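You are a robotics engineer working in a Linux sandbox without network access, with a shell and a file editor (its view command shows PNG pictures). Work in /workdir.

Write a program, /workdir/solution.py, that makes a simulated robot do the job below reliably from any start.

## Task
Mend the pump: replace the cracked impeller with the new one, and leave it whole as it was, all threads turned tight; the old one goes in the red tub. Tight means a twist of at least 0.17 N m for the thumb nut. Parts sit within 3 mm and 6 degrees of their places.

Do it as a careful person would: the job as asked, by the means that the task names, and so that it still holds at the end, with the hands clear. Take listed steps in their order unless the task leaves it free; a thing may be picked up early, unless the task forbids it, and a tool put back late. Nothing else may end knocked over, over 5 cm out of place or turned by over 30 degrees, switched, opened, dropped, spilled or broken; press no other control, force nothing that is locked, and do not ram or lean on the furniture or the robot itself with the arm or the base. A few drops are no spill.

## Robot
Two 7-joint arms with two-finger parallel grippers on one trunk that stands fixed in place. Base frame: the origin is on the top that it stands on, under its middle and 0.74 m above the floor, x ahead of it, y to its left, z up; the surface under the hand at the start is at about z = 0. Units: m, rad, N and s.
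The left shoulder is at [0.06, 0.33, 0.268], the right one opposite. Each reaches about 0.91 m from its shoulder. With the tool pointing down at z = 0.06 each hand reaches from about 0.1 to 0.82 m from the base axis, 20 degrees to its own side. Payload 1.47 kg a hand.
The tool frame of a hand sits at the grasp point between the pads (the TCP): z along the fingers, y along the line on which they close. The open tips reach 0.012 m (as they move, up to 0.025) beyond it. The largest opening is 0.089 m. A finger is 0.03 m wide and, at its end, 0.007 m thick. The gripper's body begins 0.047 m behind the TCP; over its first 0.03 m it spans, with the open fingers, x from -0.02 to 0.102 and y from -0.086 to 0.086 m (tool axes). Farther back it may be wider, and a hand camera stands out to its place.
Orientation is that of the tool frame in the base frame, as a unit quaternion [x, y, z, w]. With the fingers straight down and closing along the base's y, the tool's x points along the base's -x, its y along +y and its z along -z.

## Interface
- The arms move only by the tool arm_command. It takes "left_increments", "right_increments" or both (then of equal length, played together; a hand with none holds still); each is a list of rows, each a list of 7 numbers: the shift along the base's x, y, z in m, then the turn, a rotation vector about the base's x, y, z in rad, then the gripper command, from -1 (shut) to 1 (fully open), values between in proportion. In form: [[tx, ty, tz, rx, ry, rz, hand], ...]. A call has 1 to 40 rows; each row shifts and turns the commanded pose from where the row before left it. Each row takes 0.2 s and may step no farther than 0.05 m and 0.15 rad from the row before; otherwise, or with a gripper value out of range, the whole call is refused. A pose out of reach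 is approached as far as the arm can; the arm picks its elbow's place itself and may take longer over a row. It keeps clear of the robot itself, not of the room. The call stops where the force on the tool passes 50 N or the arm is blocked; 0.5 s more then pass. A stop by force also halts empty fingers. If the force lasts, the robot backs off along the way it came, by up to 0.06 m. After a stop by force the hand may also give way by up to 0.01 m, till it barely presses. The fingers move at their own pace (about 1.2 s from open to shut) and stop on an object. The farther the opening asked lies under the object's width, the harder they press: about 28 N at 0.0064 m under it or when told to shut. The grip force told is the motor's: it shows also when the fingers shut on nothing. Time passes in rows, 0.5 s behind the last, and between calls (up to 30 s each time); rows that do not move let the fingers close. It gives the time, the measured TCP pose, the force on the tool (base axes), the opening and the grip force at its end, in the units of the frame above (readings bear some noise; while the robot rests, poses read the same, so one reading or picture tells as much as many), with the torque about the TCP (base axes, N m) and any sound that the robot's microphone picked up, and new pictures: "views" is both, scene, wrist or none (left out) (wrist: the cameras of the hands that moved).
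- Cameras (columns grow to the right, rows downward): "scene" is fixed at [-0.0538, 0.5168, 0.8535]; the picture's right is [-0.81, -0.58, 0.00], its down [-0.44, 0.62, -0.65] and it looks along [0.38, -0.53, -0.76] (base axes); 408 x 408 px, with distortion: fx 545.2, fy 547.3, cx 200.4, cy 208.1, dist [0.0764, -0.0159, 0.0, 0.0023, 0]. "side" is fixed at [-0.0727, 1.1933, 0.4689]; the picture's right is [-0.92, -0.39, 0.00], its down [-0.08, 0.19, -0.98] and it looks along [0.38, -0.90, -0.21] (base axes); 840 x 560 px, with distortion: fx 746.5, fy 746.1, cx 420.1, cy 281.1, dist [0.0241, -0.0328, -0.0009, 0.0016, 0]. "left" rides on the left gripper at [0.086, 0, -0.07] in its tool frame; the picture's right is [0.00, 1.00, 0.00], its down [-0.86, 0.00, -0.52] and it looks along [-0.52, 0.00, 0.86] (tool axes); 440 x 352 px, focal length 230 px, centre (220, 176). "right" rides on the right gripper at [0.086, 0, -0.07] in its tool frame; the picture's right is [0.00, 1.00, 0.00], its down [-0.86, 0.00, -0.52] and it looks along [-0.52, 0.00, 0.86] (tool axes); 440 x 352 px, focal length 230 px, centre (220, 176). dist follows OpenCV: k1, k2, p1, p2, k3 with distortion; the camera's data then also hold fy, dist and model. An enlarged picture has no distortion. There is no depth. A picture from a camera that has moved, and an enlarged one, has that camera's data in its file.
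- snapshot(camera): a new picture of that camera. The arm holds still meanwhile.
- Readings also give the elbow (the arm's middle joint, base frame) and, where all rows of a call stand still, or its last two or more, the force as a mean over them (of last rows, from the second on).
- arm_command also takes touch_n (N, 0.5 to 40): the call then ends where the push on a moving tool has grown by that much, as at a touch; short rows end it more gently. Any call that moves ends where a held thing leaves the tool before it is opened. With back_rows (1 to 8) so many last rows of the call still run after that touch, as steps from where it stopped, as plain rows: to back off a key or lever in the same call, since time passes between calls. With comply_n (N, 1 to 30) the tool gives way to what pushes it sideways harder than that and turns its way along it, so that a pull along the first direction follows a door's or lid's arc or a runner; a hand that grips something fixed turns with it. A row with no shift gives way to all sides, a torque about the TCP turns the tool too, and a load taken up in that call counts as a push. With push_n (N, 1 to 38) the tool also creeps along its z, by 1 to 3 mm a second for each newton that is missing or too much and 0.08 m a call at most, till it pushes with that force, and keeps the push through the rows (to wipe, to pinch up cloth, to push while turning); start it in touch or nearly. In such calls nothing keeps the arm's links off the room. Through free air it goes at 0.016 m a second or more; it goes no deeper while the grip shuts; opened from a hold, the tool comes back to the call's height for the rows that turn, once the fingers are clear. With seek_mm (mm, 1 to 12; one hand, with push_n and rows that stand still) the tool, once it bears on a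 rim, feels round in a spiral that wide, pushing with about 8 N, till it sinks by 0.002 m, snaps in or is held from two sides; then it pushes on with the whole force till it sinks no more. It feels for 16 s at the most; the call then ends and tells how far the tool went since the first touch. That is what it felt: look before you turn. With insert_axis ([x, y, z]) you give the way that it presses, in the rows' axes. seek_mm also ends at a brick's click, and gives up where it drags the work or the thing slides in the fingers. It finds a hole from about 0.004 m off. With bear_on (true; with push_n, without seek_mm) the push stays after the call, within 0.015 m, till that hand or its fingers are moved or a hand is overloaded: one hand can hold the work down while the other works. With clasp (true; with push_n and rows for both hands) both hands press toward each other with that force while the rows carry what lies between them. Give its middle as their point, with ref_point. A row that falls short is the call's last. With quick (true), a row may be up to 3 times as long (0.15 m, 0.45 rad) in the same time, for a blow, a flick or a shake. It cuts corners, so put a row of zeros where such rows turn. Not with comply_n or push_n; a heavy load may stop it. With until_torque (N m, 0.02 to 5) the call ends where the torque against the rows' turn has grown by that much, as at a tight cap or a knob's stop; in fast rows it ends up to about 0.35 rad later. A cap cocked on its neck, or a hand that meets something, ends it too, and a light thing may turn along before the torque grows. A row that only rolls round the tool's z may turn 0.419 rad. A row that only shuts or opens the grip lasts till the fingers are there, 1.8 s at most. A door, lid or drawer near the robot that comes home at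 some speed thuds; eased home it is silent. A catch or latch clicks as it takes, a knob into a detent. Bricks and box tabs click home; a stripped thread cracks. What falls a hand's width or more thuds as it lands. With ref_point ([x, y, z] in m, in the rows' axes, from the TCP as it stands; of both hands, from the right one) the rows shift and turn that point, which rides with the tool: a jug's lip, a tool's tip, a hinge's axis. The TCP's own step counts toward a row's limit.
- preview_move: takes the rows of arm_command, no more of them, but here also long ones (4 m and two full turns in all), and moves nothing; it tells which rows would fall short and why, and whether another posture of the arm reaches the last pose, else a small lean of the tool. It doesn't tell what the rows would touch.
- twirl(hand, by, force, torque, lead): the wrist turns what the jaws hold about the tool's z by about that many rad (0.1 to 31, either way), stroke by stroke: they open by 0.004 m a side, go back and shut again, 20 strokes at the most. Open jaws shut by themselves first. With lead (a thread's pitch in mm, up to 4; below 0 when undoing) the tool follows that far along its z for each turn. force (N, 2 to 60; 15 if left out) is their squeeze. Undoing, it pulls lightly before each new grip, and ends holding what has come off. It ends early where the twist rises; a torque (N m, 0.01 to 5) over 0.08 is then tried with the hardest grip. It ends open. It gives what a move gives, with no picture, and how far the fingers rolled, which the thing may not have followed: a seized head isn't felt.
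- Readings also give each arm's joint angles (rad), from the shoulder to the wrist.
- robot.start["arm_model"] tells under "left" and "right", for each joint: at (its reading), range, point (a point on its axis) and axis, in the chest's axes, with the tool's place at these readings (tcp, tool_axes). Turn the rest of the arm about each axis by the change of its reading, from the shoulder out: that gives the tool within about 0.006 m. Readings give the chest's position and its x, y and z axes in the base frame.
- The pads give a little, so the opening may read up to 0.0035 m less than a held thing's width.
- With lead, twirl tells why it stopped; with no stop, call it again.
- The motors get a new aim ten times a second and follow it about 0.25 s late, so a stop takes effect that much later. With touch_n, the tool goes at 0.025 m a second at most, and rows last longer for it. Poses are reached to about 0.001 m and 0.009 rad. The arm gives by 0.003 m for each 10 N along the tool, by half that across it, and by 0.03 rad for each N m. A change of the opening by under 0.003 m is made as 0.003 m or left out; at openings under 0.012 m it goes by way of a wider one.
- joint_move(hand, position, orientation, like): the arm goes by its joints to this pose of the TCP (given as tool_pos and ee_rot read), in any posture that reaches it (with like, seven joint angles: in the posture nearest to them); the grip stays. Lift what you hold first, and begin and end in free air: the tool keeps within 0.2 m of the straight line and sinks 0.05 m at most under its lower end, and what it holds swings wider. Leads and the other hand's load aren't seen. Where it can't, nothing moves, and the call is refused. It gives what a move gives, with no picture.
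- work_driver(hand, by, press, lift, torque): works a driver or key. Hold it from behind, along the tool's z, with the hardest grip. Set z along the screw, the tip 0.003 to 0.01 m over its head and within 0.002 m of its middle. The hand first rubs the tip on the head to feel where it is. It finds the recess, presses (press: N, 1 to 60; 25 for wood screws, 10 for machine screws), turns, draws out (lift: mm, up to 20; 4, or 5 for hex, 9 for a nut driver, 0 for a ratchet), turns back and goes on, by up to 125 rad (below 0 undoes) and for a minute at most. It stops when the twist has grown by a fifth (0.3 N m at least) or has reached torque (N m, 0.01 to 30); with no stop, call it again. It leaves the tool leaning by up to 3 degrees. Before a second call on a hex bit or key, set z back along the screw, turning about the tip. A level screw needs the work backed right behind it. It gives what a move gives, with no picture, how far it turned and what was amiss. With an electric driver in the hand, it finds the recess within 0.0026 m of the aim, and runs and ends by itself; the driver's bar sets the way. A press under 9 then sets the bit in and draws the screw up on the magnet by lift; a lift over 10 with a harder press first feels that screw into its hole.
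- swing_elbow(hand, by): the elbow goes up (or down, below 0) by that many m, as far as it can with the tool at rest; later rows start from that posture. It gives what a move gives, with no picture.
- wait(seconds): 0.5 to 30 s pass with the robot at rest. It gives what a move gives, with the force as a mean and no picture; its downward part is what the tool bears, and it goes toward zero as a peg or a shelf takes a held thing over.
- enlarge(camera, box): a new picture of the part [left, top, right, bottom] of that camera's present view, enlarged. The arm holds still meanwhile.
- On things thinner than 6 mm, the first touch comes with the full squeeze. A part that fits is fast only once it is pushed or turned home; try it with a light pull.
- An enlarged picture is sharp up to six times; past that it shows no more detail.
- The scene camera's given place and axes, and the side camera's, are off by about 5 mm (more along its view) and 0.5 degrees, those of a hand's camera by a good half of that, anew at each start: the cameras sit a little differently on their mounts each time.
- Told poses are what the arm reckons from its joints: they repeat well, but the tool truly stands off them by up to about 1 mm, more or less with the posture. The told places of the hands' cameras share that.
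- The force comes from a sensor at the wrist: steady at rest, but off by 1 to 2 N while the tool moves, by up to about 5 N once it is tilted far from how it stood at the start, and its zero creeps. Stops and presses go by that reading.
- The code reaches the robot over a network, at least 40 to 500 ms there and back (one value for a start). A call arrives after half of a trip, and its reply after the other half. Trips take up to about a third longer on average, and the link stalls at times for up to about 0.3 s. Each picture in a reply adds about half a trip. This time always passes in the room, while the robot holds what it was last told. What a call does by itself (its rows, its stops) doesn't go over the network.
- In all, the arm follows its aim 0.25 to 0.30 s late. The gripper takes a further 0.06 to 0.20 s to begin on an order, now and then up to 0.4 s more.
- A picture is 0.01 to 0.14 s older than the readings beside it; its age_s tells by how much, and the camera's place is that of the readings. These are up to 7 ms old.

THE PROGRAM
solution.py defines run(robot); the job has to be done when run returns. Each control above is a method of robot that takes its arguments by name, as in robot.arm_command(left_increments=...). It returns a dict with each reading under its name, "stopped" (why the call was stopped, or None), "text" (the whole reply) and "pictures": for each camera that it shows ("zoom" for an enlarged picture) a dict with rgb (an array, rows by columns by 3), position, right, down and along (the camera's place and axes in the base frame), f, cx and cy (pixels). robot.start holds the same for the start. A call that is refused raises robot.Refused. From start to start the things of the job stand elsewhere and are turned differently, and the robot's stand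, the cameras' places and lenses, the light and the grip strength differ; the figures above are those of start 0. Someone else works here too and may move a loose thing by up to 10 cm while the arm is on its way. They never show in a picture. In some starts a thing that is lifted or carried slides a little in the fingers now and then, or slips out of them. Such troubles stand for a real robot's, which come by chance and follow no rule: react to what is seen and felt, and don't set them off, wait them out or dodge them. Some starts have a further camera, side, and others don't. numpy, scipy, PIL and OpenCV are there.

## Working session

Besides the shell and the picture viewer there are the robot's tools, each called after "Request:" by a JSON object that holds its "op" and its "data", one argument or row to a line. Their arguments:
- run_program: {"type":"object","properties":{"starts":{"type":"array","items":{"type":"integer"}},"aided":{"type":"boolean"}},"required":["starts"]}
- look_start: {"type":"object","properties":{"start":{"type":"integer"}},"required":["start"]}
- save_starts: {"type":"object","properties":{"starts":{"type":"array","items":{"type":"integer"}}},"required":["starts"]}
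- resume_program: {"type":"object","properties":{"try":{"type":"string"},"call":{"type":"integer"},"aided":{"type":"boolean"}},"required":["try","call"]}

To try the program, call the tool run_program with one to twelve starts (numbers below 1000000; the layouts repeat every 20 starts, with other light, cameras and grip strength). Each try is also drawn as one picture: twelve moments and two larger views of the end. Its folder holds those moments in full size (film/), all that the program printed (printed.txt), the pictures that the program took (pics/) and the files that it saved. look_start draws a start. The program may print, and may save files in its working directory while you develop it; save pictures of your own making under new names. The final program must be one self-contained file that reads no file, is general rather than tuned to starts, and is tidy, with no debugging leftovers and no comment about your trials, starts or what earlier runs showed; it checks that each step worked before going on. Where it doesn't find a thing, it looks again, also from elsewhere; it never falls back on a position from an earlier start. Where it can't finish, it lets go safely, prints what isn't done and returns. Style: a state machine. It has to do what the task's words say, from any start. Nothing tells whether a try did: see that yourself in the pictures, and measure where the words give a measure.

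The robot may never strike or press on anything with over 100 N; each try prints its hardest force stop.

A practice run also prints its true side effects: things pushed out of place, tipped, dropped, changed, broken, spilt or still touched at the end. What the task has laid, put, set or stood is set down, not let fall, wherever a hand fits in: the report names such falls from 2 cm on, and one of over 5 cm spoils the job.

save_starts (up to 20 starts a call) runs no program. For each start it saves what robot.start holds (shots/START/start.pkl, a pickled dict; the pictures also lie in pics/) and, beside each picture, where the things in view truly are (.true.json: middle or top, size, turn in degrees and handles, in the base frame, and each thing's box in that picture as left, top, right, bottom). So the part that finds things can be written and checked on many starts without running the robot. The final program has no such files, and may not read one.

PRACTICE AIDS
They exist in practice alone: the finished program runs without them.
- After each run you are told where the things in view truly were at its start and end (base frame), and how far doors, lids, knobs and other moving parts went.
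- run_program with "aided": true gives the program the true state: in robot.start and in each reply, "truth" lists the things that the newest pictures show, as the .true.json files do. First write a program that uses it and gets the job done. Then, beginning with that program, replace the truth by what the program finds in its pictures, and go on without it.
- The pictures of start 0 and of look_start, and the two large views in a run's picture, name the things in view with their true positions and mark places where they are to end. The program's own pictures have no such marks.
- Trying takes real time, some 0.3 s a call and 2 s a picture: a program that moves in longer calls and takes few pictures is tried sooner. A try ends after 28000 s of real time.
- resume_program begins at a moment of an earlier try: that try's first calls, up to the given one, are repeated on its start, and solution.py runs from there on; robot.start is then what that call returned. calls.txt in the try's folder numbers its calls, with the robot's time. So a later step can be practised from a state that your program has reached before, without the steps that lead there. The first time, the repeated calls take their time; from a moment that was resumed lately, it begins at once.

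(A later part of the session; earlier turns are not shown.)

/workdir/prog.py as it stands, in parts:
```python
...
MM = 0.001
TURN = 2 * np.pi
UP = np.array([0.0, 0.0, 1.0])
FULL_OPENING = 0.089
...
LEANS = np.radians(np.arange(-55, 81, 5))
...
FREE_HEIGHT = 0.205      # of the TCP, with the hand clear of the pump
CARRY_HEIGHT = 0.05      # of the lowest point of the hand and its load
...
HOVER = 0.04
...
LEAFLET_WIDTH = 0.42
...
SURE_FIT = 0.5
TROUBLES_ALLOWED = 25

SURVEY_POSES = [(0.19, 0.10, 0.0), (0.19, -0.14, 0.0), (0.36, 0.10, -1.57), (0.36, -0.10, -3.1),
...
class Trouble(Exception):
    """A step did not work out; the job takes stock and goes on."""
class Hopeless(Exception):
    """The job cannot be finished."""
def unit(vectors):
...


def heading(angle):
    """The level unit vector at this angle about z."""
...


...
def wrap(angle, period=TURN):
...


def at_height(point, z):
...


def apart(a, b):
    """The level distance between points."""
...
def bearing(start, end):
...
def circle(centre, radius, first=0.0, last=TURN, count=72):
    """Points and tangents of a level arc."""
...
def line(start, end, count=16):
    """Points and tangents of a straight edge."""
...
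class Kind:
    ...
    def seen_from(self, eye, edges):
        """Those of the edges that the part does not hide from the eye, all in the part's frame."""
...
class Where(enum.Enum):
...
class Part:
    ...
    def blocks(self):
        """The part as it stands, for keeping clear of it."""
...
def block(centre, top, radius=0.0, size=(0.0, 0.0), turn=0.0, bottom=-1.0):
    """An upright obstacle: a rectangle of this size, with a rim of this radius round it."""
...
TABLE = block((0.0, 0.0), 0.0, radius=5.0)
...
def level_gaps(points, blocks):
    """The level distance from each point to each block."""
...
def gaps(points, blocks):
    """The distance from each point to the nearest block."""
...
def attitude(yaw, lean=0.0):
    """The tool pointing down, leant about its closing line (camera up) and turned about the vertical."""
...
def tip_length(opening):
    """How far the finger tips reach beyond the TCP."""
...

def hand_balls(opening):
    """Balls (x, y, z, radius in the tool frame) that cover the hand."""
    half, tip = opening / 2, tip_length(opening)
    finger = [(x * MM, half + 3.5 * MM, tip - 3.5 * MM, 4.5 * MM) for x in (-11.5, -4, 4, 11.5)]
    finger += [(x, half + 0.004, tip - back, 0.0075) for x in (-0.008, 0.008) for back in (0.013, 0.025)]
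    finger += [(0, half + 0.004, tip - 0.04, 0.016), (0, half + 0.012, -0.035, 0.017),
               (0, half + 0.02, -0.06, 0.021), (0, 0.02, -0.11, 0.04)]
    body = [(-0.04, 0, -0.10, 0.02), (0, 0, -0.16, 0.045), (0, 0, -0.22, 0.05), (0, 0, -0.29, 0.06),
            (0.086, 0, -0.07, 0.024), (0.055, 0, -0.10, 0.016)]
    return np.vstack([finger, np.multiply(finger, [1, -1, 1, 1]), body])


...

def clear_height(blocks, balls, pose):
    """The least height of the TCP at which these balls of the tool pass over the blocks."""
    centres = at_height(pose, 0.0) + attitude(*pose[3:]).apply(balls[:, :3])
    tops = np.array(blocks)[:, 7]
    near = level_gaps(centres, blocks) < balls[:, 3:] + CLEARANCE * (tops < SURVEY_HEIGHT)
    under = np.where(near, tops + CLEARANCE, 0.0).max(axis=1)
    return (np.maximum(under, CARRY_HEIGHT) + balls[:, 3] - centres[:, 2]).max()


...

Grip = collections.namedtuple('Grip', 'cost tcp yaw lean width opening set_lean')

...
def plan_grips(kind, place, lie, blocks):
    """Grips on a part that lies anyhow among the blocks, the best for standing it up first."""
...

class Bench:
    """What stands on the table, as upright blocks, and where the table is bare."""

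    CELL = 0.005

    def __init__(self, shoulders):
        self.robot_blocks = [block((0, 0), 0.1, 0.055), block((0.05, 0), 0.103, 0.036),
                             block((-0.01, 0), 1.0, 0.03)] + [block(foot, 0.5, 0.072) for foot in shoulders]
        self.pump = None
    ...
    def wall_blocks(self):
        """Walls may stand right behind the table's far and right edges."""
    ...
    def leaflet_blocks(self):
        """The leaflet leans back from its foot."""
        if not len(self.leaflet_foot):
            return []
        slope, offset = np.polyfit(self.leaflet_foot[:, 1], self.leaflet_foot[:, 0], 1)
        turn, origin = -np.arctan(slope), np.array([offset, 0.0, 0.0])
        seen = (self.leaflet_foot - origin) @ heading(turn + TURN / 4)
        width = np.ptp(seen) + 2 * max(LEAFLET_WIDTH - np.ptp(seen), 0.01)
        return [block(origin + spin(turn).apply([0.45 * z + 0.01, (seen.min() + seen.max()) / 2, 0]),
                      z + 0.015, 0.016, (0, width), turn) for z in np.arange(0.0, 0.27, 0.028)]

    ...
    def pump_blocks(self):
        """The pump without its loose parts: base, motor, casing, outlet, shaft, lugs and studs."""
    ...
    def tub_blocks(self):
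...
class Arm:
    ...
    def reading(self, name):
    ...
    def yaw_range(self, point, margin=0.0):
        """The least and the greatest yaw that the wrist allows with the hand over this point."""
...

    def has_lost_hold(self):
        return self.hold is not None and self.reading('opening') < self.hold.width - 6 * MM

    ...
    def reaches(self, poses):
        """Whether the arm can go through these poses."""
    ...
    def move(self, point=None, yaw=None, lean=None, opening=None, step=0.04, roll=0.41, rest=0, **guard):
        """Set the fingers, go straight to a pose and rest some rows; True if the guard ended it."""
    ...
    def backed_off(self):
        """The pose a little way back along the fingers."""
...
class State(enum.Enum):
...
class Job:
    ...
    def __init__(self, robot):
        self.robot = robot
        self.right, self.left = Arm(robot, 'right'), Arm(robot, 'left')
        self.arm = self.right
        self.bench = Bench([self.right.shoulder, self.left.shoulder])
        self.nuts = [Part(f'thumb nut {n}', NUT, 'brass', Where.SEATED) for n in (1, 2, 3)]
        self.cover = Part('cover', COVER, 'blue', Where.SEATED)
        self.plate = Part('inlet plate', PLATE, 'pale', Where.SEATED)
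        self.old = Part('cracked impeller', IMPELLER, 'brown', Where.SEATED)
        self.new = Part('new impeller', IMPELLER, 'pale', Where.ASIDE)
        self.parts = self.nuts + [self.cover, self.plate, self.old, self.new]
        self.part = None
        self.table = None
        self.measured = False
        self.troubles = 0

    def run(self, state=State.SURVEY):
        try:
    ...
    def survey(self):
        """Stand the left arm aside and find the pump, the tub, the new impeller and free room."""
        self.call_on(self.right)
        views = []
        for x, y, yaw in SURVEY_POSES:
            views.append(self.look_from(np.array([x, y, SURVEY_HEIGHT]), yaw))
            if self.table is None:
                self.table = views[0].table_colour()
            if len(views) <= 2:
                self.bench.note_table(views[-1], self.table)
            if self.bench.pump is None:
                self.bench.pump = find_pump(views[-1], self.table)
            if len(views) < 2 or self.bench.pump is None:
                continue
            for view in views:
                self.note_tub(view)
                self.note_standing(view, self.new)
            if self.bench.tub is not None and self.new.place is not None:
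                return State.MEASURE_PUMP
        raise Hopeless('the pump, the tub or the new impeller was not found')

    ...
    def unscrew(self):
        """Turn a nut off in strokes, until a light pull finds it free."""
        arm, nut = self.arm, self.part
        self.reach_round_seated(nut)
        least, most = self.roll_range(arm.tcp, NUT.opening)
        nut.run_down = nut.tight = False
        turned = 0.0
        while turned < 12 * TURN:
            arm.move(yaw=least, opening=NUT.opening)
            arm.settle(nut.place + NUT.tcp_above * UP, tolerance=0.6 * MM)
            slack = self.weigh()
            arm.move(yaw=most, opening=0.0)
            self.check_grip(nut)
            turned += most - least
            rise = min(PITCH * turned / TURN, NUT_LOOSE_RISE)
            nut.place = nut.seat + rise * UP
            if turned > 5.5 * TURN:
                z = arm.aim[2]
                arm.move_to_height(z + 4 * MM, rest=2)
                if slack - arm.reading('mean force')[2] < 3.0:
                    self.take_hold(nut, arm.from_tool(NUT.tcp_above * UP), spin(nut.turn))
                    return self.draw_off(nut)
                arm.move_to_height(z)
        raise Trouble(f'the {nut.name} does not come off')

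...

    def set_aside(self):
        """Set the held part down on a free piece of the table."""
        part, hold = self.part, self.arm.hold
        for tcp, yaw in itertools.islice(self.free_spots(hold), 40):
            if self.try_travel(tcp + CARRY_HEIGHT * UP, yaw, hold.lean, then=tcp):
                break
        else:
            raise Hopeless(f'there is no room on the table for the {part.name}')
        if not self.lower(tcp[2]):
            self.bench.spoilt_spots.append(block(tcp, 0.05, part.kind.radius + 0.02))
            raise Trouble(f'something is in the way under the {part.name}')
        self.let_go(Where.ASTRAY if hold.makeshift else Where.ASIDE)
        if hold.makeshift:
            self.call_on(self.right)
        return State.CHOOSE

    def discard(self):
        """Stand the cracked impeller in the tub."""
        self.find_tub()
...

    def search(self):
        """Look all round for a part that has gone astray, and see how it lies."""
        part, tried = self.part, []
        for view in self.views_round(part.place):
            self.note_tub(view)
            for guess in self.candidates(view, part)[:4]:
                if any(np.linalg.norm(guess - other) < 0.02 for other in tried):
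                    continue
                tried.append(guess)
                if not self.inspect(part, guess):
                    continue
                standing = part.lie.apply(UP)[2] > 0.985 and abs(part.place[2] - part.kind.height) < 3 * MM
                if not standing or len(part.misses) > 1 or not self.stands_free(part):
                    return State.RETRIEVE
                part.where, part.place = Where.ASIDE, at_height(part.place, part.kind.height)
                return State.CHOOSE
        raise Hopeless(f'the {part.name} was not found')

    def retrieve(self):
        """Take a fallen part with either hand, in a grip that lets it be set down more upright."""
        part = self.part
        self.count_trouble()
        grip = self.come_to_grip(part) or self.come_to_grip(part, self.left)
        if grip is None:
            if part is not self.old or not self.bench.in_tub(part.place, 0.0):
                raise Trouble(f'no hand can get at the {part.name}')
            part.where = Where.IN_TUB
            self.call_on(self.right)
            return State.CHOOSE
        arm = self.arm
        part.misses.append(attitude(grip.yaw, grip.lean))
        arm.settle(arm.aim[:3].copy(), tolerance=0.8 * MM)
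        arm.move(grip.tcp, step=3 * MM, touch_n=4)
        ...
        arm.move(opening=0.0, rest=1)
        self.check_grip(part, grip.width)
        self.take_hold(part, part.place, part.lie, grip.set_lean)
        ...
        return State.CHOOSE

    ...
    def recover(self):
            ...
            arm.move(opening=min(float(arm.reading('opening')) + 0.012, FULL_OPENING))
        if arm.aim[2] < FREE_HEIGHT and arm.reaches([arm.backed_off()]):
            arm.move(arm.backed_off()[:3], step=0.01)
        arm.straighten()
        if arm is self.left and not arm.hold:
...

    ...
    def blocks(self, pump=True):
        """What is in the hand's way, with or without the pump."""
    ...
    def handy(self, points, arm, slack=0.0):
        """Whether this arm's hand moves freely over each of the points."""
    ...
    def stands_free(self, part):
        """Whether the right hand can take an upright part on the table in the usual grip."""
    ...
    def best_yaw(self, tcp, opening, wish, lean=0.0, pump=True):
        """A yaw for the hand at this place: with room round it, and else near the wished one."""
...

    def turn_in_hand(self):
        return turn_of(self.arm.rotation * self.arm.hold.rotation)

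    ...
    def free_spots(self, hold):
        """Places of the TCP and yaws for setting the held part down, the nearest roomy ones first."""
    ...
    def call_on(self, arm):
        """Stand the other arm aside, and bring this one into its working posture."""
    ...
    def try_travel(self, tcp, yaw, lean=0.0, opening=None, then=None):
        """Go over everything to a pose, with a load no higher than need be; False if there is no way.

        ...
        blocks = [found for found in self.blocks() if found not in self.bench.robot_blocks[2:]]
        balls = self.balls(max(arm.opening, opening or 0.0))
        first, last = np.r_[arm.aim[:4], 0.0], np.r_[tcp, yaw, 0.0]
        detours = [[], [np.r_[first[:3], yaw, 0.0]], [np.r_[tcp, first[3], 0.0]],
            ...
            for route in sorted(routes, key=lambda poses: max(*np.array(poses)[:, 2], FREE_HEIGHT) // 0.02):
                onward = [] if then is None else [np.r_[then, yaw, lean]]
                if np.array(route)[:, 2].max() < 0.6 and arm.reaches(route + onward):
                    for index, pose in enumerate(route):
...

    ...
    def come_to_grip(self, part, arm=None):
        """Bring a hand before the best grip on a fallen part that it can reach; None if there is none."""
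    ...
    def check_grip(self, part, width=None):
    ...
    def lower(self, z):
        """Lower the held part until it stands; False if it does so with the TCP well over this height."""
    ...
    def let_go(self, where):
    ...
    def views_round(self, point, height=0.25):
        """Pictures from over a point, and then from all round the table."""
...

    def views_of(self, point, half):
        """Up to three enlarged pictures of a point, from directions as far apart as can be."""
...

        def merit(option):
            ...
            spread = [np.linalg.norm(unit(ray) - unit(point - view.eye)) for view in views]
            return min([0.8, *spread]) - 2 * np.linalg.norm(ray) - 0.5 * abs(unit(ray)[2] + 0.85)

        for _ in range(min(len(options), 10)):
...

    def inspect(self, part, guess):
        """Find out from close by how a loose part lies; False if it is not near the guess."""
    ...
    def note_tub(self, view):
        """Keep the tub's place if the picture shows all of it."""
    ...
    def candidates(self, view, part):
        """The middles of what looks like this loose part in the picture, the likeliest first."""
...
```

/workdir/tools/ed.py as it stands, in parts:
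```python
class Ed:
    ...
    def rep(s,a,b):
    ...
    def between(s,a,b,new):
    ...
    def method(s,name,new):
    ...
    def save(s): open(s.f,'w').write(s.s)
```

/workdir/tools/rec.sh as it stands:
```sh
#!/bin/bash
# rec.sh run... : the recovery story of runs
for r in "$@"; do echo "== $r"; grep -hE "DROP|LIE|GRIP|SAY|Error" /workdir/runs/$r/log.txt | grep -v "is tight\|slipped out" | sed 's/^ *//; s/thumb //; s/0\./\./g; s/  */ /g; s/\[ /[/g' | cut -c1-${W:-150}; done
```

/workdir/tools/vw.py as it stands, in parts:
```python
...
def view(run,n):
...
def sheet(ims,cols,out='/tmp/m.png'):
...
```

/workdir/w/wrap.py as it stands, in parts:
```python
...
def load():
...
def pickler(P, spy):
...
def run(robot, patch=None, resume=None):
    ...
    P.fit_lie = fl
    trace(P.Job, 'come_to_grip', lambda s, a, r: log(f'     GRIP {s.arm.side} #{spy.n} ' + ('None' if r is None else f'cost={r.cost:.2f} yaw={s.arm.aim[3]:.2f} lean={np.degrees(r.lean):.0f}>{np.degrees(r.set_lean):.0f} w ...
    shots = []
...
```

```bash
cd /workdir && cat > /tmp/e.py <<'EOF'
import sys; sys.path.insert(0,'/workdir/tools')
from ed import Ed
e=Ed()
e.rep("LEANS = np.radians(np.arange(-55, 81, 5))","LEANS = np.radians(np.arange(-55, 66, 5))")
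e.rep("""                 marks=None, period=None):""","""                 marks=None, period=None, knurled=False):""")
e.rep("""        self.period = period        # the turn after which it looks the same
""","""        self.period = period        # the turn after which it looks the same
        self.knurled = knurled      # whether its widest wall has ribs along it
""")
e.between('''        """The rims and the outline, as evenly spaced points."""''','''        return self.seen_from(eye, edges)


def ear''','''        """The rims, the outline and the ribs, as evenly spaced points."""
        spacing = self.size / 6
        edges = [circle(z * UP, r, count=int(TURN * r / spacing)) for r, z in self.profile if z < 0]
        for r, low, high in self.walls:
            shown = np.arccos(min(r / apart(eye, UP), 1))
            ribs = np.linspace(-0.6, 0.6, 7) if self.knurled and r == self.size and shown > 0.5 else []
            for side in (-1, 1, *ribs):
                foot = r * heading(bearing(self.middle, eye) + side * shown)
                inset = 1.5 * MM * (abs(side) < 1)
                edges.append(line(foot + (low + inset) * UP, foot + (high - inset) * UP,
                                  1 + int((high - low - 2 * inset) / spacing)))
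''')
e.rep("rests=[(0, 20), (90, 25), (180, 15)])","rests=[(0, 20), (53, 12), (90, 25), (180, 15)], knurled=True)")
e.rep("gain.max() - 0.15 * count","gain.max() - 0.2 * count")
e.save()
EOF
python3 /tmp/e.py; ls runs/040_start8/job_* | sort -t_ -k3 -n | tail -3; W=170 tools/rec.sh 040_start8 | head -12
cat > tools/ld.py <<'EOF'
import sys,pickle; sys.path[:0]=['/workdir','/workdir/w']
import numpy as np, prog as P, wrap
def job(run,n):
    Pk,Un=wrap.pickler(P,None); return Un(open(f'/workdir/runs/{run}/job_{n}.pkl','rb')).load()
EOF
```

```text
runs/040_start8/job_694.pkl
runs/040_start8/job_713.pkl
runs/040_start8/job_732.pkl
== 040_start8
LIE NUT #86 n=3 mid=[.367 .094 .008] vote=[-1. . -2.] tilt=178 s=.53 2s
GRIP right #90 cost=1.97 yaw=-3.19 lean=-10>70 w=25 tcp=[.371 .094 .029]
LIE NUT #121 n=3 mid=[.485 -.162 .011] vote=[-1. . 1.] tilt=52 s=.62 truth nut err=[.4 .9 -1.3] tilt=53 3s
GRIP right #121 None
GRIP right #121 None
SAY RETRIEVE: no hand can get at the nut 1
LIE NUT #140 n=3 mid=[.486 -.162 .011] vote=[-2. . 1.] tilt=53 s=.62 truth nut err=[.8 .7 -1.3] tilt=53 3s
GRIP right #140 None
GRIP right #140 None
SAY RETRIEVE: no hand can get at the nut 1
LIE NUT #159 n=3 mid=[.486 -.162 .011] vote=[-2. 1. 1.] tilt=55 s=.60 truth nut err=[.6 .8 -.8] tilt=53 3s
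```

```bash
cd /workdir && cat > /tmp/t.py <<'EOF'
import sys; sys.path.insert(0,'/workdir/tools')
import ld, numpy as np, prog as P, pickle, json
np.set_printoptions(precision=3,suppress=True,linewidth=200)
j=ld.job('040_start8',732); p=j.nuts[0]; print(p.place,p.lie.apply(P.UP))
for name,b in [('leaf',j.bench.leaflet_blocks()),('tub',j.bench.tub_blocks()),('wall',j.bench.wall_blocks())]: print(name,P.gaps(p.place,b))
print(np.array(j.bench.leaflet_blocks()[0]), j.bench.leaflet_foot[:,1].min(), j.bench.leaflet_foot[:,1].max())
print(len(P.plan_grips(P.NUT,p.place,p.lie,j.blocks())))
t=json.load(open('shots/8/pics/000_scene.true.json')) if __import__('os').path.exists('shots/8/pics/000_scene.true.json') else None
import glob
for s in range(20):
    for f in glob.glob(f'shots/{s}/**/*scene.true.json',recursive=True):
        t=json.load(open(f)); t=t if isinstance(t,list) else t.get('things',t)
        for u in t:
            if u['name']=='leaflet' and s in (0,1,4,8): print(s,{k:v for k,v in u.items() if k in('centre','size','yaw','tilt','middle')})
EOF
python3 /tmp/t.py; python3 - <<'EOF'
import sys; sys.path[:0]=['/workdir','/workdir/tools']
import vw, cv2, glob, re, numpy as np
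ns=sorted(int(re.search(r'view_(\d+)',f).group(1)) for f in glob.glob('/workdir/runs/040_start8/view_*.pkl'))[:2]
vw.sheet([vw.view('040_start8',n).rgb.astype(np.uint8) for n in ns],2)
EOF
```

```text
[ 0.479 -0.16   0.016] [-0.746  0.25   0.617]
leaf 0.01206199012893603
tub 0.13966964322825764
wall 0.20609756816620473
[ 0.48   0.09   0.043  0.     0.225  0.016 -1.     0.015] -0.1244062938830027 0.30471307996827834
0
0 {'centre': [0.603, 0.16, 0.133], 'size': [0.42, 0.193, 0.265], 'yaw': -90.0, 'tilt': 0}
1 {'centre': [0.497, 0.212, 0.133], 'size': [0.42, 0.193, 0.265], 'yaw': -96.0, 'tilt': 0}
4 {'centre': [0.462, 0.122, 0.133], 'size': [0.42, 0.193, 0.265], 'yaw': -80.0, 'tilt': 0}
8 {'centre': [0.565, 0.091, 0.133], 'size': [0.42, 0.193, 0.265], 'yaw': -88.0, 'tilt': 0}
```

View /tmp/m.png

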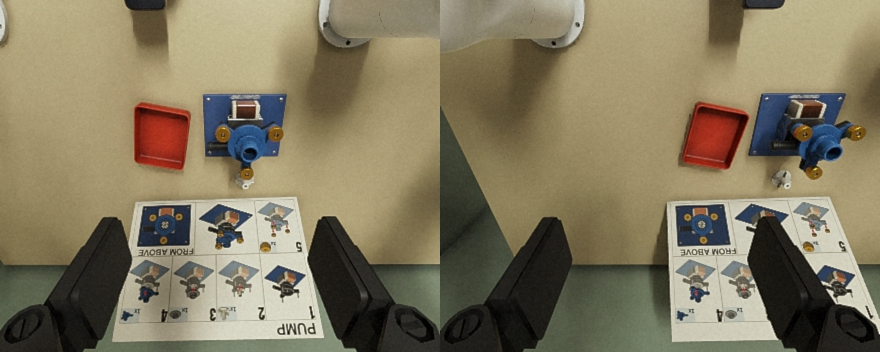

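```bash
cd /workdir && cat > /tmp/e.py <<'EOF'
import sys; sys.path.insert(0,'/workdir/tools')
from ed import Ed
e=Ed()
e.rep("width = np.ptp(seen) + 2 * max(LEAFLET_WIDTH - np.ptp(seen), 0.01)","width = np.ptp(seen) + 2 * max(LEAFLET_WIDTH - np.ptp(seen), 0.0) - 0.02")
e.between("def hand_balls(opening):","def clear_height",'''def wrist_ball(lean):
    """The wrist stands off the tool's axis; in a leaning hand it may hang below it."""
    return np.array([-0.076 * np.clip(2 * lean, -1, 1), 0.0, -0.247, 0.058])


def hand_balls(opening, *leans):
    """Balls (x, y, z, radius in the tool frame) that cover the hand, and its wrist at these leans."""
    half, tip = opening / 2, tip_length(opening)
    finger = [(x * MM, half + 3.5 * MM, tip - 3.5 * MM, 4.5 * MM) for x in (-11.5, -4, 4, 11.5)]
    finger += [(x, half + 0.004, tip - back, 0.0075) for x in (-0.008, 0.008) for back in (0.013, 0.025)]
    finger += [(0, half + 0.004, tip - 0.04, 0.016), (0, half + 0.012, -0.035, 0.017),
               (0, half + 0.02, -0.06, 0.021), (0, 0.02, -0.11, 0.04)]
    body = [(-0.04, 0, -0.10, 0.02), (0, 0, -0.16, 0.045), (0, 0, -0.22, 0.05), (0, 0, -0.29, 0.06),
            (0.086, 0, -0.07, 0.024), (0.055, 0, -0.10, 0.016)]
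    return np.vstack([finger, np.multiply(finger, [1, -1, 1, 1]), body, *map(wrist_ball, leans)])


def hand_gap(blocks, tcp, yaw, opening, lean=0.0):
    """The least distance between the hand and the blocks, for each place of the TCP."""
    balls = hand_balls(opening, lean)
    centres = tcp[..., None, :] + attitude(yaw, lean).apply(balls[:, :3])
    return (gaps(centres, blocks) - balls[:, 3]).min(axis=-1)


def forearm_gap(blocks, pose, shoulder):
    """The least distance between the blocks and a forearm that is as low as it ever gets."""
    wrist = pose[:3] + attitude(*pose[3:]).apply(wrist_ball(pose[4])[:3])
    slope = heading(bearing(wrist, shoulder)) + 0.2 * UP
    return gaps(np.linspace(wrist, wrist + 0.2 * slope, 8), blocks).min() - 0.055


''')
e.between("Grip = collections.namedtuple","class Bench:",'''Grip = collections.namedtuple('Grip', 'cost tcp yaw lean widths opening set_lean')


def best_set_lean(kind, axis, cloud, width):
    """For a part with this axis and these points in the tool frame: the lean at which to let go of it
    so that it comes to rest as upright as can be, and the cost of that."""
    ups = np.column_stack([np.sin(LEANS), 0 * LEANS, -np.cos(LEANS)])
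    balls = hand_balls(width, LEANS[0], LEANS[-1])
    drops = np.maximum((cloud @ ups.T).min(axis=0) - (balls[:, :3] @ ups.T - balls[:, 3:]).min(axis=0), 0)
    rest, latitude = kind.rests.T[:, :, None]
    misses = np.abs(np.arccos(np.clip(ups @ axis, -1, 1)) - rest) / latitude
    costs = np.where(misses < 1, rest + 0.4 * misses ** 2, 6.0).min(axis=0)
    costs += 0.3 * (drops / 0.008) ** 2 + 0.2 * LEANS ** 4
    return LEANS[costs.argmin()], costs.min()


def pinches(kind, place, lie, closing):
    """Where fingers that close along this line can pinch a part: (point, least and greatest width).

    Neither square across the part nor along it, they will twist it to some smaller width.
    """
    axis = lie.apply(UP)
    if abs(axis @ closing) < 0.15:
        return [(place + z * axis, (2 * r, 2 * r)) for r, low, high in kind.walls
                for z in np.linspace(low, high, 3 + int((high - low) / 0.008))[1:-1]]
    span = lie.apply(kind.cloud - kind.middle) @ closing
    middle = place + lie.apply(kind.middle) + closing * (span.min() + span.max()) / 2
    return [(middle, (np.ptp(span) if abs(axis @ closing) > 0.99 else 0.014, np.ptp(span)))]


def plan_grips(kind, place, lie, blocks):
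    """Grips on a part that lies anyhow among the blocks, the best for standing it up first."""
    axis, middle, cloud = lie.apply(UP), place + lie.apply(kind.middle), place + lie.apply(kind.cloud)
    pads = np.array(list(itertools.product((-9, -6, -3, 0, 3, 6, 9), [0], (3.5, 5, 7, 11, 16)))) * MM
    blocks = [found for found in blocks if level_gaps(place, [found])[0] < 0.35]
    grips = []
    for yaw, lean in itertools.product(bearing(0 * UP, axis) + np.arange(16) * TURN / 16, LEANS[1::2]):
        tool = attitude(yaw, lean)
        for point, (least, width) in pinches(kind, place, lie, heading(yaw + TURN / 4)):
            opening = min(width + 0.016, FULL_OPENING)
            if width > opening - 6 * MM:
                continue
            tcps = point - tool.apply(pads * [1, 0, -1] + tip_length(width) * UP)
            room = np.minimum(hand_gap(blocks + [TABLE], tcps, yaw, width, lean),
                              hand_gap(blocks + [TABLE], tcps, yaw, opening, lean))
            options = []
            for pad, tcp, gap in zip(pads[room > 0.5 * MM], tcps[room > 0.5 * MM], room[room > 0.5 * MM]):
                local = tool.inv().apply(cloud - tcp)
                x, y, depth = np.abs(local[:, 0]), np.abs(local[:, 1]), local[:, 2]
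                at_finger = (x < 0.016) & (y > width / 2 + 1.5 * MM) & (depth < tip_length(width) + 1 * MM)
                if at_finger.any() or depth.min() < -0.042:
                    continue
                set_lean, cost = (0.0, 5.0) if least < width else best_set_lean(
                    kind, tool.inv().apply(axis), local, width)
                cost += (0.9 * MM / pad[2] + 0.15 * (pad[0] / 0.009) ** 2 - 40 * min(gap, 0.004)
                         + 0.1 * abs(lean) + 4 * np.linalg.norm(point - middle) + 0.5 * abs(tool.inv().apply(axis)[1]))
                options.append(Grip(cost, tcp, yaw, lean, (least, width), opening, set_lean))
            for grip in sorted(options, key=lambda grip: grip.cost)[:1]:
                back = grip.tcp - tool.apply(HOVER * UP)
                approach = np.vstack([np.linspace(grip.tcp, back, 5), np.linspace(back, back + 0.12 * UP, 9)])
                if hand_gap(blocks, approach, yaw, opening, lean).min() > 0.5 * MM:
                    grips.append(grip)
    return sorted(grips, key=lambda grip: grip.cost)


''')
e.rep("self.check_grip(part, grip.width)","self.check_grip(part, grip.widths)")
e.method('check_grip','''    def check_grip(self, part, widths=None):
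        least, most = widths or (part.kind.width, part.kind.width)
        if not least - 4 * MM < self.arm.reading('opening') < most + 4 * MM:
            raise Trouble(f'the fingers did not close on the {part.name}')
''')
e.method('set_aside','''    def set_aside(self):
        """Set the held part down on a free piece of the table."""
        part, hold = self.part, self.arm.hold
        leans = dict.fromkeys([hold.lean, 0.7 * hold.lean, 0.0])
        spots = (spot for lean in leans for spot in itertools.islice(self.free_spots(hold, lean), 30))
        for tcp, yaw, lean in spots:
            if self.try_travel(tcp + CARRY_HEIGHT * UP, yaw, lean, then=tcp):
                break
        else:
            raise Hopeless(f'there is no room on the table for the {part.name}')
        if not self.lower(tcp[2]):
            self.bench.spoilt_spots.append(block(tcp, 0.05, part.kind.radius + 0.02))
            raise Trouble(f'something is in the way under the {part.name}')
        self.let_go(Where.ASTRAY if hold.makeshift else Where.ASIDE)
        if hold.makeshift:
            self.call_on(self.right)
        return State.CHOOSE
''')
e.method('free_spots','''    def free_spots(self, hold, lean):
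        """Poses (TCP, yaw, lean) for setting the held part down, the nearest roomy ones first."""
        arm, cells, blocks = self.arm, self.bench.cells, self.blocks()
        room = self.bench.room(blocks) - hold.part.kind.radius
        fits = ((room > 0.025) & self.handy(cells, arm) & self.handy(cells, self.right)
                & (apart(cells, self.bench.pump) > 0.16))
        cost = (apart(cells, arm.tcp) - 4 * np.minimum(room, 0.09 if hold.makeshift else 0.055)
                + 2 * np.maximum(0.26 + 0.1 * abs(lean) - apart(cells, arm.shoulder), 0))
        balls = self.balls(hold.width, lean)
        standing = (balls[:, 3] - attitude(0.0, lean).apply(balls[:, :3])[:, 2]).max()
        for spot in cells[fits][cost[fits].argsort()][::11]:
            tcp = at_height(spot, standing)
            # With the fingers pointing out and to the arm's own side, the wrist and the elbow stay high.
            pointing = bearing(arm.shoulder, spot) + arm.outward * TURN / 8
            wish = pointing + np.pi * (lean > 0) if abs(lean) > 0.3 else arm.yaw
            yaw = self.best_yaw(tcp, hold.width + 0.016, wish, lean)
            if hand_gap(blocks, tcp, yaw, hold.width + 0.016, lean) > 0.018:
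                yield tcp, yaw, lean
''')
e.method('balls','''    def balls(self, opening, *leans):
        """Balls that cover the hand and what it holds."""
        hold = self.arm.hold
        if hold is None:
            return hand_balls(opening, *leans)
        return np.vstack([hand_balls(hold.width, *leans), np.pad(hold.cloud, [(0, 0), (0, 1)])])
''')
e.rep("""        balls = self.balls(max(arm.opening, opening or 0.0))
""","""        balls = self.balls(max(arm.opening, opening or 0.0), arm.aim[4], lean)
        onward = [] if then is None else [np.r_[then, yaw, lean]]
        if lean and forearm_gap(self.bench.pump_blocks(), [goal, *onward][-1], arm.shoulder) < 0.03:
            return False
""")
e.rep("""                onward = [] if then is None else [np.r_[then, yaw, lean]]
                if np""","""                if np""")
e.rep("""        if arm.aim[2] < FREE_HEIGHT and arm.reaches([arm.backed_off()]):
            arm.move(arm.backed_off()[:3], step=0.01)
""","""        if arm.aim[2] < FREE_HEIGHT and arm.reaches([self.way_out()]):
            arm.move(self.way_out()[:3], step=0.01)
""")
e.rep("""    def turn_in_hand(self):""","""    def way_out(self):
        \"\"\"The pose a little way straight up or, with something overhead, back along the fingers.\"\"\"
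        arm, blocks = self.arm, self.blocks()

        def room(pose):
            way = np.linspace(arm.aim[:3], pose[:3], 5)[1:]
            return min(hand_gap(blocks, way, pose[3], arm.opening, pose[4]).min(), 0.0)

        return max([arm.aim + np.r_[HOVER * UP, 0.0, 0.0], arm.backed_off()], key=room)

    def turn_in_hand(self):""")
e.method('search','''    def search(self):
        """Look all round for a part that has gone astray, and see how it lies."""
        part = self.part
        if not any(self.inspect(part, guess) for _ in range(SEARCH_ROUNDS) for guess in self.guesses(part)):
            raise Hopeless(f'the {part.name} was not found')
        standing = part.lie.apply(UP)[2] > 0.985 and abs(part.place[2] - part.kind.height) < 3 * MM
        if not standing or len(part.misses) > 1 or not self.stands_free(part):
            return State.RETRIEVE
        part.where, part.place = Where.ASIDE, at_height(part.place, part.kind.height)
        return State.CHOOSE
''')
e.rep("""    def views_of(self, point, half):""","""    def guesses(self, part):
        \"\"\"Look round the table, and yield each new place that shows something like this part.\"\"\"
        tried = []
        for view in self.views_round(part.place):
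            self.note_tub(view)
            for guess in self.candidates(view, part)[:4]:
                if all(np.linalg.norm(guess - other) > 0.02 for other in tried):
                    tried.append(guess)
                    yield guess

    def views_of(self, point, half):""")
e.rep("TROUBLES_ALLOWED = 25\n","SEARCH_ROUNDS = 3\nTROUBLES_ALLOWED = 25\n")
e.rep("""            return min([0.8, *spread]) - 2 * np.linalg.norm(ray) - 0.5 * abs(unit(ray)[2] + 0.85)
""","""            return (min([0.8, *spread]) - 2 * np.linalg.norm(ray) - 0.5 * abs(unit(ray)[2] + 0.85)
                    + 0.1 * unit(ray) @ fresh)
""")
e.rep("""        views = []

        def merit(option):""","""        views, fresh = [], heading(next(self.fresh_bearings))

        def merit(option):""")
e.rep("""        self.troubles = 0
""","""        self.troubles = 0
        self.fresh_bearings = itertools.count(0.0, 2.4)
""")
e.save()
EOF
python3 /tmp/e.py; sed -i 's/w={r.width\*1e3:.0f}/w={r.widths[0]*1e3:.0f}-{r.widths[1]*1e3:.0f}/' w/wrap.py
cat > /tmp/t.py <<'EOF'
import sys; sys.path.insert(0,'/workdir/tools')
import ld, numpy as np, prog as P, time
from scipy.spatial.transform import Rotation as R
np.set_printoptions(precision=3,suppress=True,linewidth=200)
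j=ld.job('040_start8',732); p=j.nuts[0]
def show(name,gs,t): print(name,len(gs),f'{t:.1f}s',[(round(g.cost,2),round(np.degrees(g.lean)),round(np.degrees(g.set_lean)),[round(w*1e3) for w in g.widths]) for g in gs[:40:4][:4]])
t=time.time(); gs=P.plan_grips(P.NUT,p.place,p.lie,j.blocks()); show('case',gs,time.time()-t)
for n in ('NUT','COVER','PLATE','IMPELLER'):
    k=getattr(P,n)
    for tilt in k.rests[1:,0]:
        lie=R.from_rotvec([0,tilt-0.01,0]); place=np.array([0.3,-0.25,-lie.apply(k.cloud)[:,2].min()])
        t=time.time(); gs=P.plan_grips(k,place,lie,j.blocks()); show(f'{n} {np.degrees(tilt):.0f}',gs,time.time()-t)
EOF
python3 /tmp/t.py | sed 's/np.float64//g'
```

```text
case 68 0.9s [((0.39), 40, -10, [25, 25]), ((0.46), 10, -40, [25, 25]), ((5.39), -20, 0, [14, 28]), ((5.4), 10, 0, [14, 28])]
NUT 53 156 0.9s [((0.07), -10, 40, [25, 25]), ((0.1), 30, -20, [25, 25]), ((0.13), 10, -40, [25, 25]), ((0.16), 20, -30, [25, 25])]
NUT 90 156 0.9s [((0.29), 60, -30, [25, 25]), ((0.37), 40, -40, [25, 25]), ((0.44), -40, 40, [25, 25]), ((0.6), 30, -40, [25, 25])]
NUT 180 143 1.7s [((2.0), 60, -25, [25, 25]), ((2.01), 60, -25, [25, 25]), ((2.06), 50, -30, [25, 25]), ((2.06), 50, -30, [25, 25])]
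COVER 120 74 0.8s [((0.22), 60, -40, [30, 30]), ((0.27), -40, 45, [30, 30]), ((0.28), 50, -40, [30, 30]), ((0.34), 30, -50, [30, 30])]
COVER 180 49 4.0s [((2.12), 20, -35, [70, 70]), ((2.16), -10, 45, [70, 70]), ((2.17), 40, -20, [70, 70]), ((2.25), -30, 30, [70, 70])]
PLATE 180 145 2.7s [((0.73), 60, -50, [68, 68]), ((0.73), 60, -50, [68, 68]), ((3.07), 0, 0, [68, 68]), ((3.07), 0, 0, [68, 68])]
IMPELLER 114 170 1.2s [((0.22), 60, -30, [46, 46]), ((0.32), -30, 50, [46, 46]), ((0.4), 60, -40, [16, 16]), ((0.53), 20, -45, [46, 46])]
IMPELLER 180 154 4.4s [((1.98), 40, -25, [46, 46]), ((1.98), 30, -35, [46, 46]), ((1.99), 40, -25, [46, 46]), ((1.99), 40, -25, [46, 46])]
```

```bash
cd /workdir && cat > /tmp/e.py <<'EOF'
import sys; sys.path.insert(0,'/workdir/tools')
from ed import Ed
e=Ed()
e.rep("LEANS = np.radians(np.arange(-55, 66, 5))","GRIP_LEANS = np.radians([-45, -35, -25, -12, 0, 15, 30, 45, 60])\nSET_LEANS = np.radians(np.arange(-55, 66, 5))")
s=e.s; i=s.index("def best_set_lean"); k=s.index("def pinches")
import re
e.s=s[:i]+re.sub(r'\bLEANS','SET_LEANS',s[i:k])+s[k:]
e.rep("LEANS[1::2]","GRIP_LEANS")
e.rep("""                         + 0.1 * abs(lean) + 4 * np.linalg.norm(point - middle) + 0.5 * abs(tool.inv().apply(axis)[1]))""",
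"""                         + 0.05 * abs(lean) + 0.5 * lean ** 4 + 4 * np.linalg.norm(point - middle))""")
e.save()
EOF
python3 /tmp/e.py; python3 /tmp/t.py | sed 's/np.float64//g'; cat w/sol_drop.py
cat > solution.py <<'EOF'
import sys; sys.path.insert(0,'/workdir/w')
import wrap
def run(robot): wrap.run(robot, wrap.drops(0.8, 1))
EOF
```

```text
case 50 0.7s [((0.36), 15, -35, [25, 25]), ((5.03), 0, 0, [14, 27]), ((5.13), -12, 0, [14, 28]), ((5.15), 15, 0, [14, 28])]
NUT 53 117 0.6s [((0.04), 15, -35, [25, 25]), ((0.12), -12, 35, [25, 25]), ((0.16), -35, 15, [25, 25]), ((0.21), 0, -40, [25, 25])]
NUT 90 116 0.6s [((0.41), -35, 50, [25, 25]), ((0.5), -35, 45, [25, 25]), ((0.61), 30, -40, [25, 25]), ((0.94), 0, 35, [25, 25])]
NUT 180 104 1.3s [((2.15), -35, 45, [25, 25]), ((2.15), -35, 45, [25, 25]), ((2.16), -35, 45, [25, 25]), ((2.16), -35, 45, [25, 25])]
COVER 120 57 0.7s [((0.34), -35, 45, [30, 30]), ((0.37), -25, 50, [30, 30]), ((0.4), -45, 45, [30, 30]), ((0.45), 15, -55, [30, 30])]
COVER 180 38 3.2s [((2.11), -25, 30, [70, 70]), ((2.14), -12, 45, [70, 70]), ((2.22), 0, 50, [70, 70]), ((2.25), 15, -40, [70, 70])]
PLATE 180 106 2.2s [((1.27), 60, -50, [68, 68]), ((1.28), 60, -50, [68, 68]), ((3.07), 0, 0, [68, 68]), ((3.07), 0, 0, [68, 68])]
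IMPELLER 114 136 1.0s [((0.33), -35, 45, [46, 46]), ((0.47), -12, 55, [46, 46]), ((0.64), 0, 65, [46, 46]), ((0.66), 45, -45, [16, 16])]
IMPELLER 180 118 3.5s [((1.99), -25, 35, [46, 46]), ((1.99), -25, 40, [46, 46]), ((1.99), -25, 40, [46, 46]), ((1.99), -25, 40, [46, 46])]
import sys; sys.path.insert(0,'/workdir/w')
import wrap
def run(robot): wrap.run(robot, wrap.drops(0.8, 2))
```

```bash
cd /workdir && cat > /tmp/e.py <<'EOF'
import sys; sys.path.insert(0,'/workdir/tools')
from ed import Ed
e=Ed()
e.method('come_to_grip','''    def come_to_grip(self, part, arm):
        """Bring this hand before the best grip on a fallen part that it can reach; None if there is none."""
        def cost(grip):
            missed = [(attitude(grip.yaw, grip.lean) * miss.inv()).magnitude() < 0.3 for miss in part.misses]
            awkward = wrap(grip.yaw - arm.leaning_yaw(grip.tcp, grip.lean)) * grip.lean
            return grip.cost + sum(missed) + 0.05 * abs(awkward)

        grips = sorted(plan_grips(part.kind, part.place, part.lie, self.blocks()), key=cost)
        if grips and arm is not self.arm:
            self.call_on(arm)
        least, most = arm.yaw_range(part.place)
        for grip in grips:
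            yaw = (least + most) / 2 + wrap(grip.yaw - (least + most) / 2)
            before = grip.tcp - attitude(yaw, grip.lean).apply(HOVER * UP)
            if least < yaw < most and self.try_travel(before, yaw, grip.lean, grip.opening, then=grip.tcp):
                return grip
        return None
''')
e.rep("self.come_to_grip(part) or","self.come_to_grip(part, self.right) or")
e.rep("""            # With the fingers pointing out and to the arm's own side, the wrist and the elbow stay high.
            pointing = bearing(arm.shoulder, spot) + arm.outward * TURN / 8
            wish = pointing + np.pi * (lean > 0) if abs(lean) > 0.3 else arm.yaw
""","""            wish = arm.leaning_yaw(spot, lean) if abs(lean) > 0.3 else arm.yaw
""")
e.rep("""    def has_lost_hold(self):""","""    def leaning_yaw(self, point, lean):
        \"\"\"The yaw that points leaning fingers out and to the arm's own side: wrist and elbow stay high.\"\"\"
        return bearing(self.shoulder, point) + self.outward * TURN / 8 + np.pi * (lean > 0)

    def has_lost_hold(self):""")
e.save()
EOF
python3 /tmp/e.py; python3 -c "import prog"
```

```text
(no output)
```

Request:
{"op": "run_program", "data": {
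  "starts": [1,4,8],
  "aided": true
}}

```text
start 1: the program ran to its end; ended at 5659 s after 3500 calls; force stops 0; side effects: none; picture: runs/042_start1/film.png
truly, at the start (base frame, m): new impeller middle [0.327, 0.104, 0.018], turned -119.0 degrees; inlet plate middle [0.224, 0.2, 0.097], turned -90.0 degrees; pump cover middle [0.237, 0.2, 0.116], turned -90.0 degrees; thumb nut middle [0.276, 0.2, 0.11], turned -90.0 degrees; thumb nut middle [0.198, 0.245, 0.11], turned -90.0 degrees; thumb nut middle [0.198, 0.155, 0.11], turned -90.0 degrees; red tub top [0.194, -0.056, 0.004], turned -170.0 degrees; leaflet middle [0.497, 0.212, 0.133], turned -96.0 degrees; red tub middle [0.194, -0.056, 0.018], turned -170.0 degrees
truly, at the end (base frame, m): new impeller middle [0.224, 0.2, 0.088], turned -180.0 degrees; inlet plate middle [0.223, 0.2, 0.097], turned -73.0 degrees; pump cover middle [0.219, 0.189, 0.119], turned 150.0 degrees; thumb nut middle [0.276, 0.2, 0.109], turned 24.0 degrees; thumb nut middle [0.198, 0.245, 0.116], turned 61.0 degrees; thumb nut middle [0.383, -0.07, 0.009], turned -119.0 degrees; cracked impeller middle [0.195, -0.056, 0.022], turned -162.0 degrees; red tub top [0.194, -0.056, 0.004], turned -170.0 degrees; leaflet middle [0.497, 0.212, 0.133], turned -96.0 degrees; red tub middle [0.194, -0.056, 0.018], turned -170.0 degrees
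workdir/w/wrap.py", line 13, in call
    if s.n >= CAP: raise RuntimeError('call cap')
                   ^^^^^^^^^^^^^^^^^^^^^^^^^^^^^^
RuntimeError: call cap

start 4: the program ran to its end; ended at 4205 s after 2711 calls; force stops 0; side effects: none; picture: runs/042_start4/film.png
truly, at the start (base frame, m): new impeller middle [0.285, -0.082, 0.018], turned -108.0 degrees; inlet plate middle [0.174, 0.05, 0.097], turned -90.0 degrees; pump cover middle [0.187, 0.05, 0.116], turned -90.0 degrees; thumb nut middle [0.226, 0.05, 0.11], turned -90.0 degrees; thumb nut middle [0.148, 0.095, 0.11], turned -90.0 degrees; thumb nut middle [0.148, 0.005, 0.11], turned -90.0 degrees; red tub top [0.159, -0.164, 0.004], turned -98.0 degrees; leaflet middle [0.462, 0.122, 0.133], turned -80.0 degrees; red tub middle [0.159, -0.164, 0.018], turned -98.0 degrees
truly, at the end (base frame, m): new impeller middle [0.174, 0.05, 0.088], turned -1.0 degrees; inlet plate middle [0.174, 0.05, 0.097], turned -70.0 degrees; pump cover middle [0.187, 0.049, 0.116], turned -90.0 degrees; thumb nut middle [0.226, 0.05, 0.11], turned 47.0 degrees; thumb nut middle [0.148, 0.095, 0.11], turned 86.0 degrees; thumb nut middle [0.148, 0.005, 0.11], turned -111.0 degrees; cracked impeller middle [0.163, -0.164, 0.022], turned -90.0 degrees; red tub top [0.159, -0.164, 0.004], turned -98.0 degrees; red tub middle [0.159, -0.164, 0.018], turned -98.0 degrees
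locked (arm / 1191x16:FINAL_CHECK: the arm was stopped: stopped in row 36 (right hand): the arm was blocked (arm / 2711:Not finished: too many steps went wrong.

start 8: the program ran to its end; ended at 3433 s after 2161 calls; force stops 0; side effects: none; picture: runs/042_start8/film.png
truly, at the start (base frame, m): new impeller middle [0.407, 0.16, 0.018], turned 168.0 degrees; inlet plate middle [0.274, 0.15, 0.097], turned -90.0 degrees; pump cover middle [0.287, 0.15, 0.116], turned -90.0 degrees; thumb nut middle [0.326, 0.15, 0.11], turned -90.0 degrees; thumb nut middle [0.248, 0.195, 0.11], turned -90.0 degrees; thumb nut middle [0.248, 0.105, 0.11], turned -90.0 degrees; cracked impeller middle [0.274, 0.15, 0.088], turned -90.0 degrees; red tub top [0.291, -0.026, 0.004], turned -11.0 degrees; red tub middle [0.291, -0.026, 0.018], turned -11.0 degrees; leaflet middle [0.565, 0.091, 0.133], turned -88.0 degrees
truly, at the end (base frame, m): new impeller middle [0.274, 0.15, 0.088], turned 179.0 degrees; inlet plate middle [0.274, 0.151, 0.097], turned -6.0 degrees; pump cover middle [0.268, 0.162, 0.116], turned 29.0 degrees; thumb nut middle [0.326, 0.15, 0.11], turned -143.0 degrees; thumb nut middle [0.248, 0.195, 0.11], turned 153.0 degrees; thumb nut middle [0.248, 0.105, 0.11], turned 104.0 degrees; cracked impeller middle [0.293, -0.034, 0.022], turned -88.0 degrees; red tub top [0.289, -0.036, 0.004], turned -9.0 degrees; red tub middle [0.289, -0.036, 0.018], turned -9.0 degrees
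H: the arm fell short of its aim / 710:RETRIEVE: the inlet plate is caught on something / 1205x4:The thumb nut 2 does not run down its thread; starting it anew.
```

```bash
cd /workdir && W=150 tools/rec.sh 042_start1 | awk '!s[substr($0,1,40)]++' | head -50
```

```text
== 042_start1
DROP nut 1 #62 at [.266 .189 .18 ]
LIE NUT #110 n=3 mid=[.657 -.483 .01 ] vote=[2. -2. -8.] tilt=176 s=.41 truth nut err=[.4 1.2 1. ] tilt=180 4s
GRIP right #110 None
GRIP left #114 None
SAY RETRIEVE: no hand can get at the nut 1
LIE NUT #138 n=3 mid=[.658 -.483 .009] vote=[. . -3.] tilt=176 s=.41 truth nut err=[1.3 .9 -.1] tilt=180 4s
GRIP right #138 None
GRIP left #142 None
LIE NUT #166 n=3 mid=[.658 -.483 .01 ] vote=[-. -. -4.] tilt=176 s=.42 truth nut err=[.8 1.3 .6] tilt=180 4s
GRIP right #166 None
GRIP left #170 None
LIE NUT #194 n=3 mid=[.658 -.483 .01 ] vote=[-. . -4.] tilt=179 s=.41 truth nut err=[1.3 1.4 .6] tilt=180 4s
GRIP right #194 None
GRIP left #198 None
LIE NUT #222 n=3 mid=[.658 -.483 .009] vote=[-1. -. -3.] tilt=177 s=.42 truth nut err=[1.4 1.1 .4] tilt=180 4s
GRIP right #222 None
GRIP left #226 None
LIE NUT #250 n=3 mid=[.657 -.482 .011] vote=[1. -1. -5.] tilt=175 s=.42 truth nut err=[.5 2. 2. ] tilt=180 4s
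GRIP right #256 cost=2.09 yaw=-6.22 lean=-35>50 w=25-25 tcp=[.647 -.483 .03 ]
LIE NUT #294 n=3 mid=[.523 -.444 .01 ] vote=[. . -4.] tilt=177 s=.45 4s
GRIP right #298 cost=2.12 yaw=-1.05 lean=-25>55 w=25-25 tcp=[.52 -.439 .031]
LIE NUT #337 n=3 mid=[.52 -.44 .012] vote=[2. -. -.] tilt=88 s=.42 truth nut err=[.3 . -.4] tilt=90 4s
GRIP right #341 cost=.54 yaw=-4.17 lean=-12>65 w=25-25 tcp=[.525 -.447 .032]
LIE NUT #380 n=3 mid=[.537 -.452 .009] vote=[1. 1. 3.] tilt=3 s=.46 truth nut err=[.5 .4 .5] tilt=0 4s
DROP nut 2 #434 at [.165 .148 .18 ]
LIE NUT #456 n=3 mid=[.23 .023 .008] vote=[. 2. -6.] tilt=177 s=.44 truth nut err=[-.1 .9 -1.1] tilt=180 4s
GRIP right #459 cost=2.42 yaw=-1.35 lean=0>65 w=25-25 tcp=[.229 .029 .028]
SAY SET_ASIDE: the arm fell short of its aim
LIE NUT #505 n=3 mid=[.393 -.105 .011] vote=[2. 2. .] tilt=87 s=.50 truth nut err=[.2 1.4 -.7] tilt=90 3s
GRIP right #508 cost=.97 yaw=-5.29 lean=0>-35 w=25-25 tcp=[.396 -.101 .03 ]
LIE NUT #564 n=3 mid=[.415 -.134 .011] vote=[. -1. 1.] tilt=55 s=.54 truth nut err=[. .9 -.6] tilt=53 4s
GRIP right #568 cost=.08 yaw=-3.83 lean=-12>40 w=25-25 tcp=[.421 -.139 .032]
LIE NUT #608 n=3 mid=[.434 -.148 .009] vote=[2. -. 3.] tilt=2 s=.47 truth nut err=[-.7 .5 .3] tilt=0 4s
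DROP nut 3 #643 at [.161 .1 .121]
LIE NUT #665 n=3 mid=[.154 .059 .009] vote=[1. -1. -3.] tilt=176 s=.45 3s
GRIP right #669 cost=2.12 yaw=-.43 lean=-35>40 w=25-25 tcp=[.147 .062 .03 ]
LIE NUT #707 n=3 mid=[.379 -.086 .013] vote=[4. -. -2.] tilt=91 s=.45 truth nut err=[. .8 .7] tilt=90 4s
GRIP right #712 cost=.42 yaw=-3.27 lean=-35>50 w=25-25 tcp=[.392 -.088 .031]
LIE NUT #756 n=3 mid=[.384 -.07 .01 ] vote=[1. . -1.] tilt=4 s=.45 truth nut err=[1.1 .2 .6] tilt=0 4s
DROP inlet plate #804 at [.215 .187 .17 ]
LIE PLATE #826 n=3 mid=[.214 .186 .109] vote=[-6. -2. -5.] tilt=19 s=.70 truth inlet plate err=[-.6 .4 .1] tilt=18 4s
GRIP right #829 cost=.02 yaw=-2.09 lean=0>-10 w=68-68 tcp=[.215 .188 .117]
LIE PLATE #869 n=3 mid=[.51 -.268 .014] vote=[1. -2. -7.] tilt=3 s=.65 truth inlet plate err=[.4 .6 .7] tilt=0 4s
DROP cracked impeller #884 at [.214 .121 .177]
LIE IMPELLER #906 n=3 mid=[.219 .044 .017] vote=[. 1. 1.] tilt=1 s=.55 truth cracked impeller err=[-.4 .4 -.8] tilt=0 3s
DROP new impeller #973 at [.262 .164 .177]
LIE IMPELLER #1008 n=3 mid=[.14 .217 .127] vote=[-9. 12. 6.] tilt=141 s=.18 truth new impeller err=[-18.6 45.1 111.7] tilt=114 3s
LIE IMPELLER #1034 n=3 mid=[.142 .14 .097] vote=[11. 2. 13.] tilt=73 s=.17 truth new impeller err=[-178.7 -31.8 81.8] tilt=114 3s
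LIE IMPELLER #1047 n=3 mid=[.32 .172 .014] vote=[-3. -4. -5.] tilt=114 s=.55 truth new impeller err=[-.7 .4 -.7] tilt=114 3s
```

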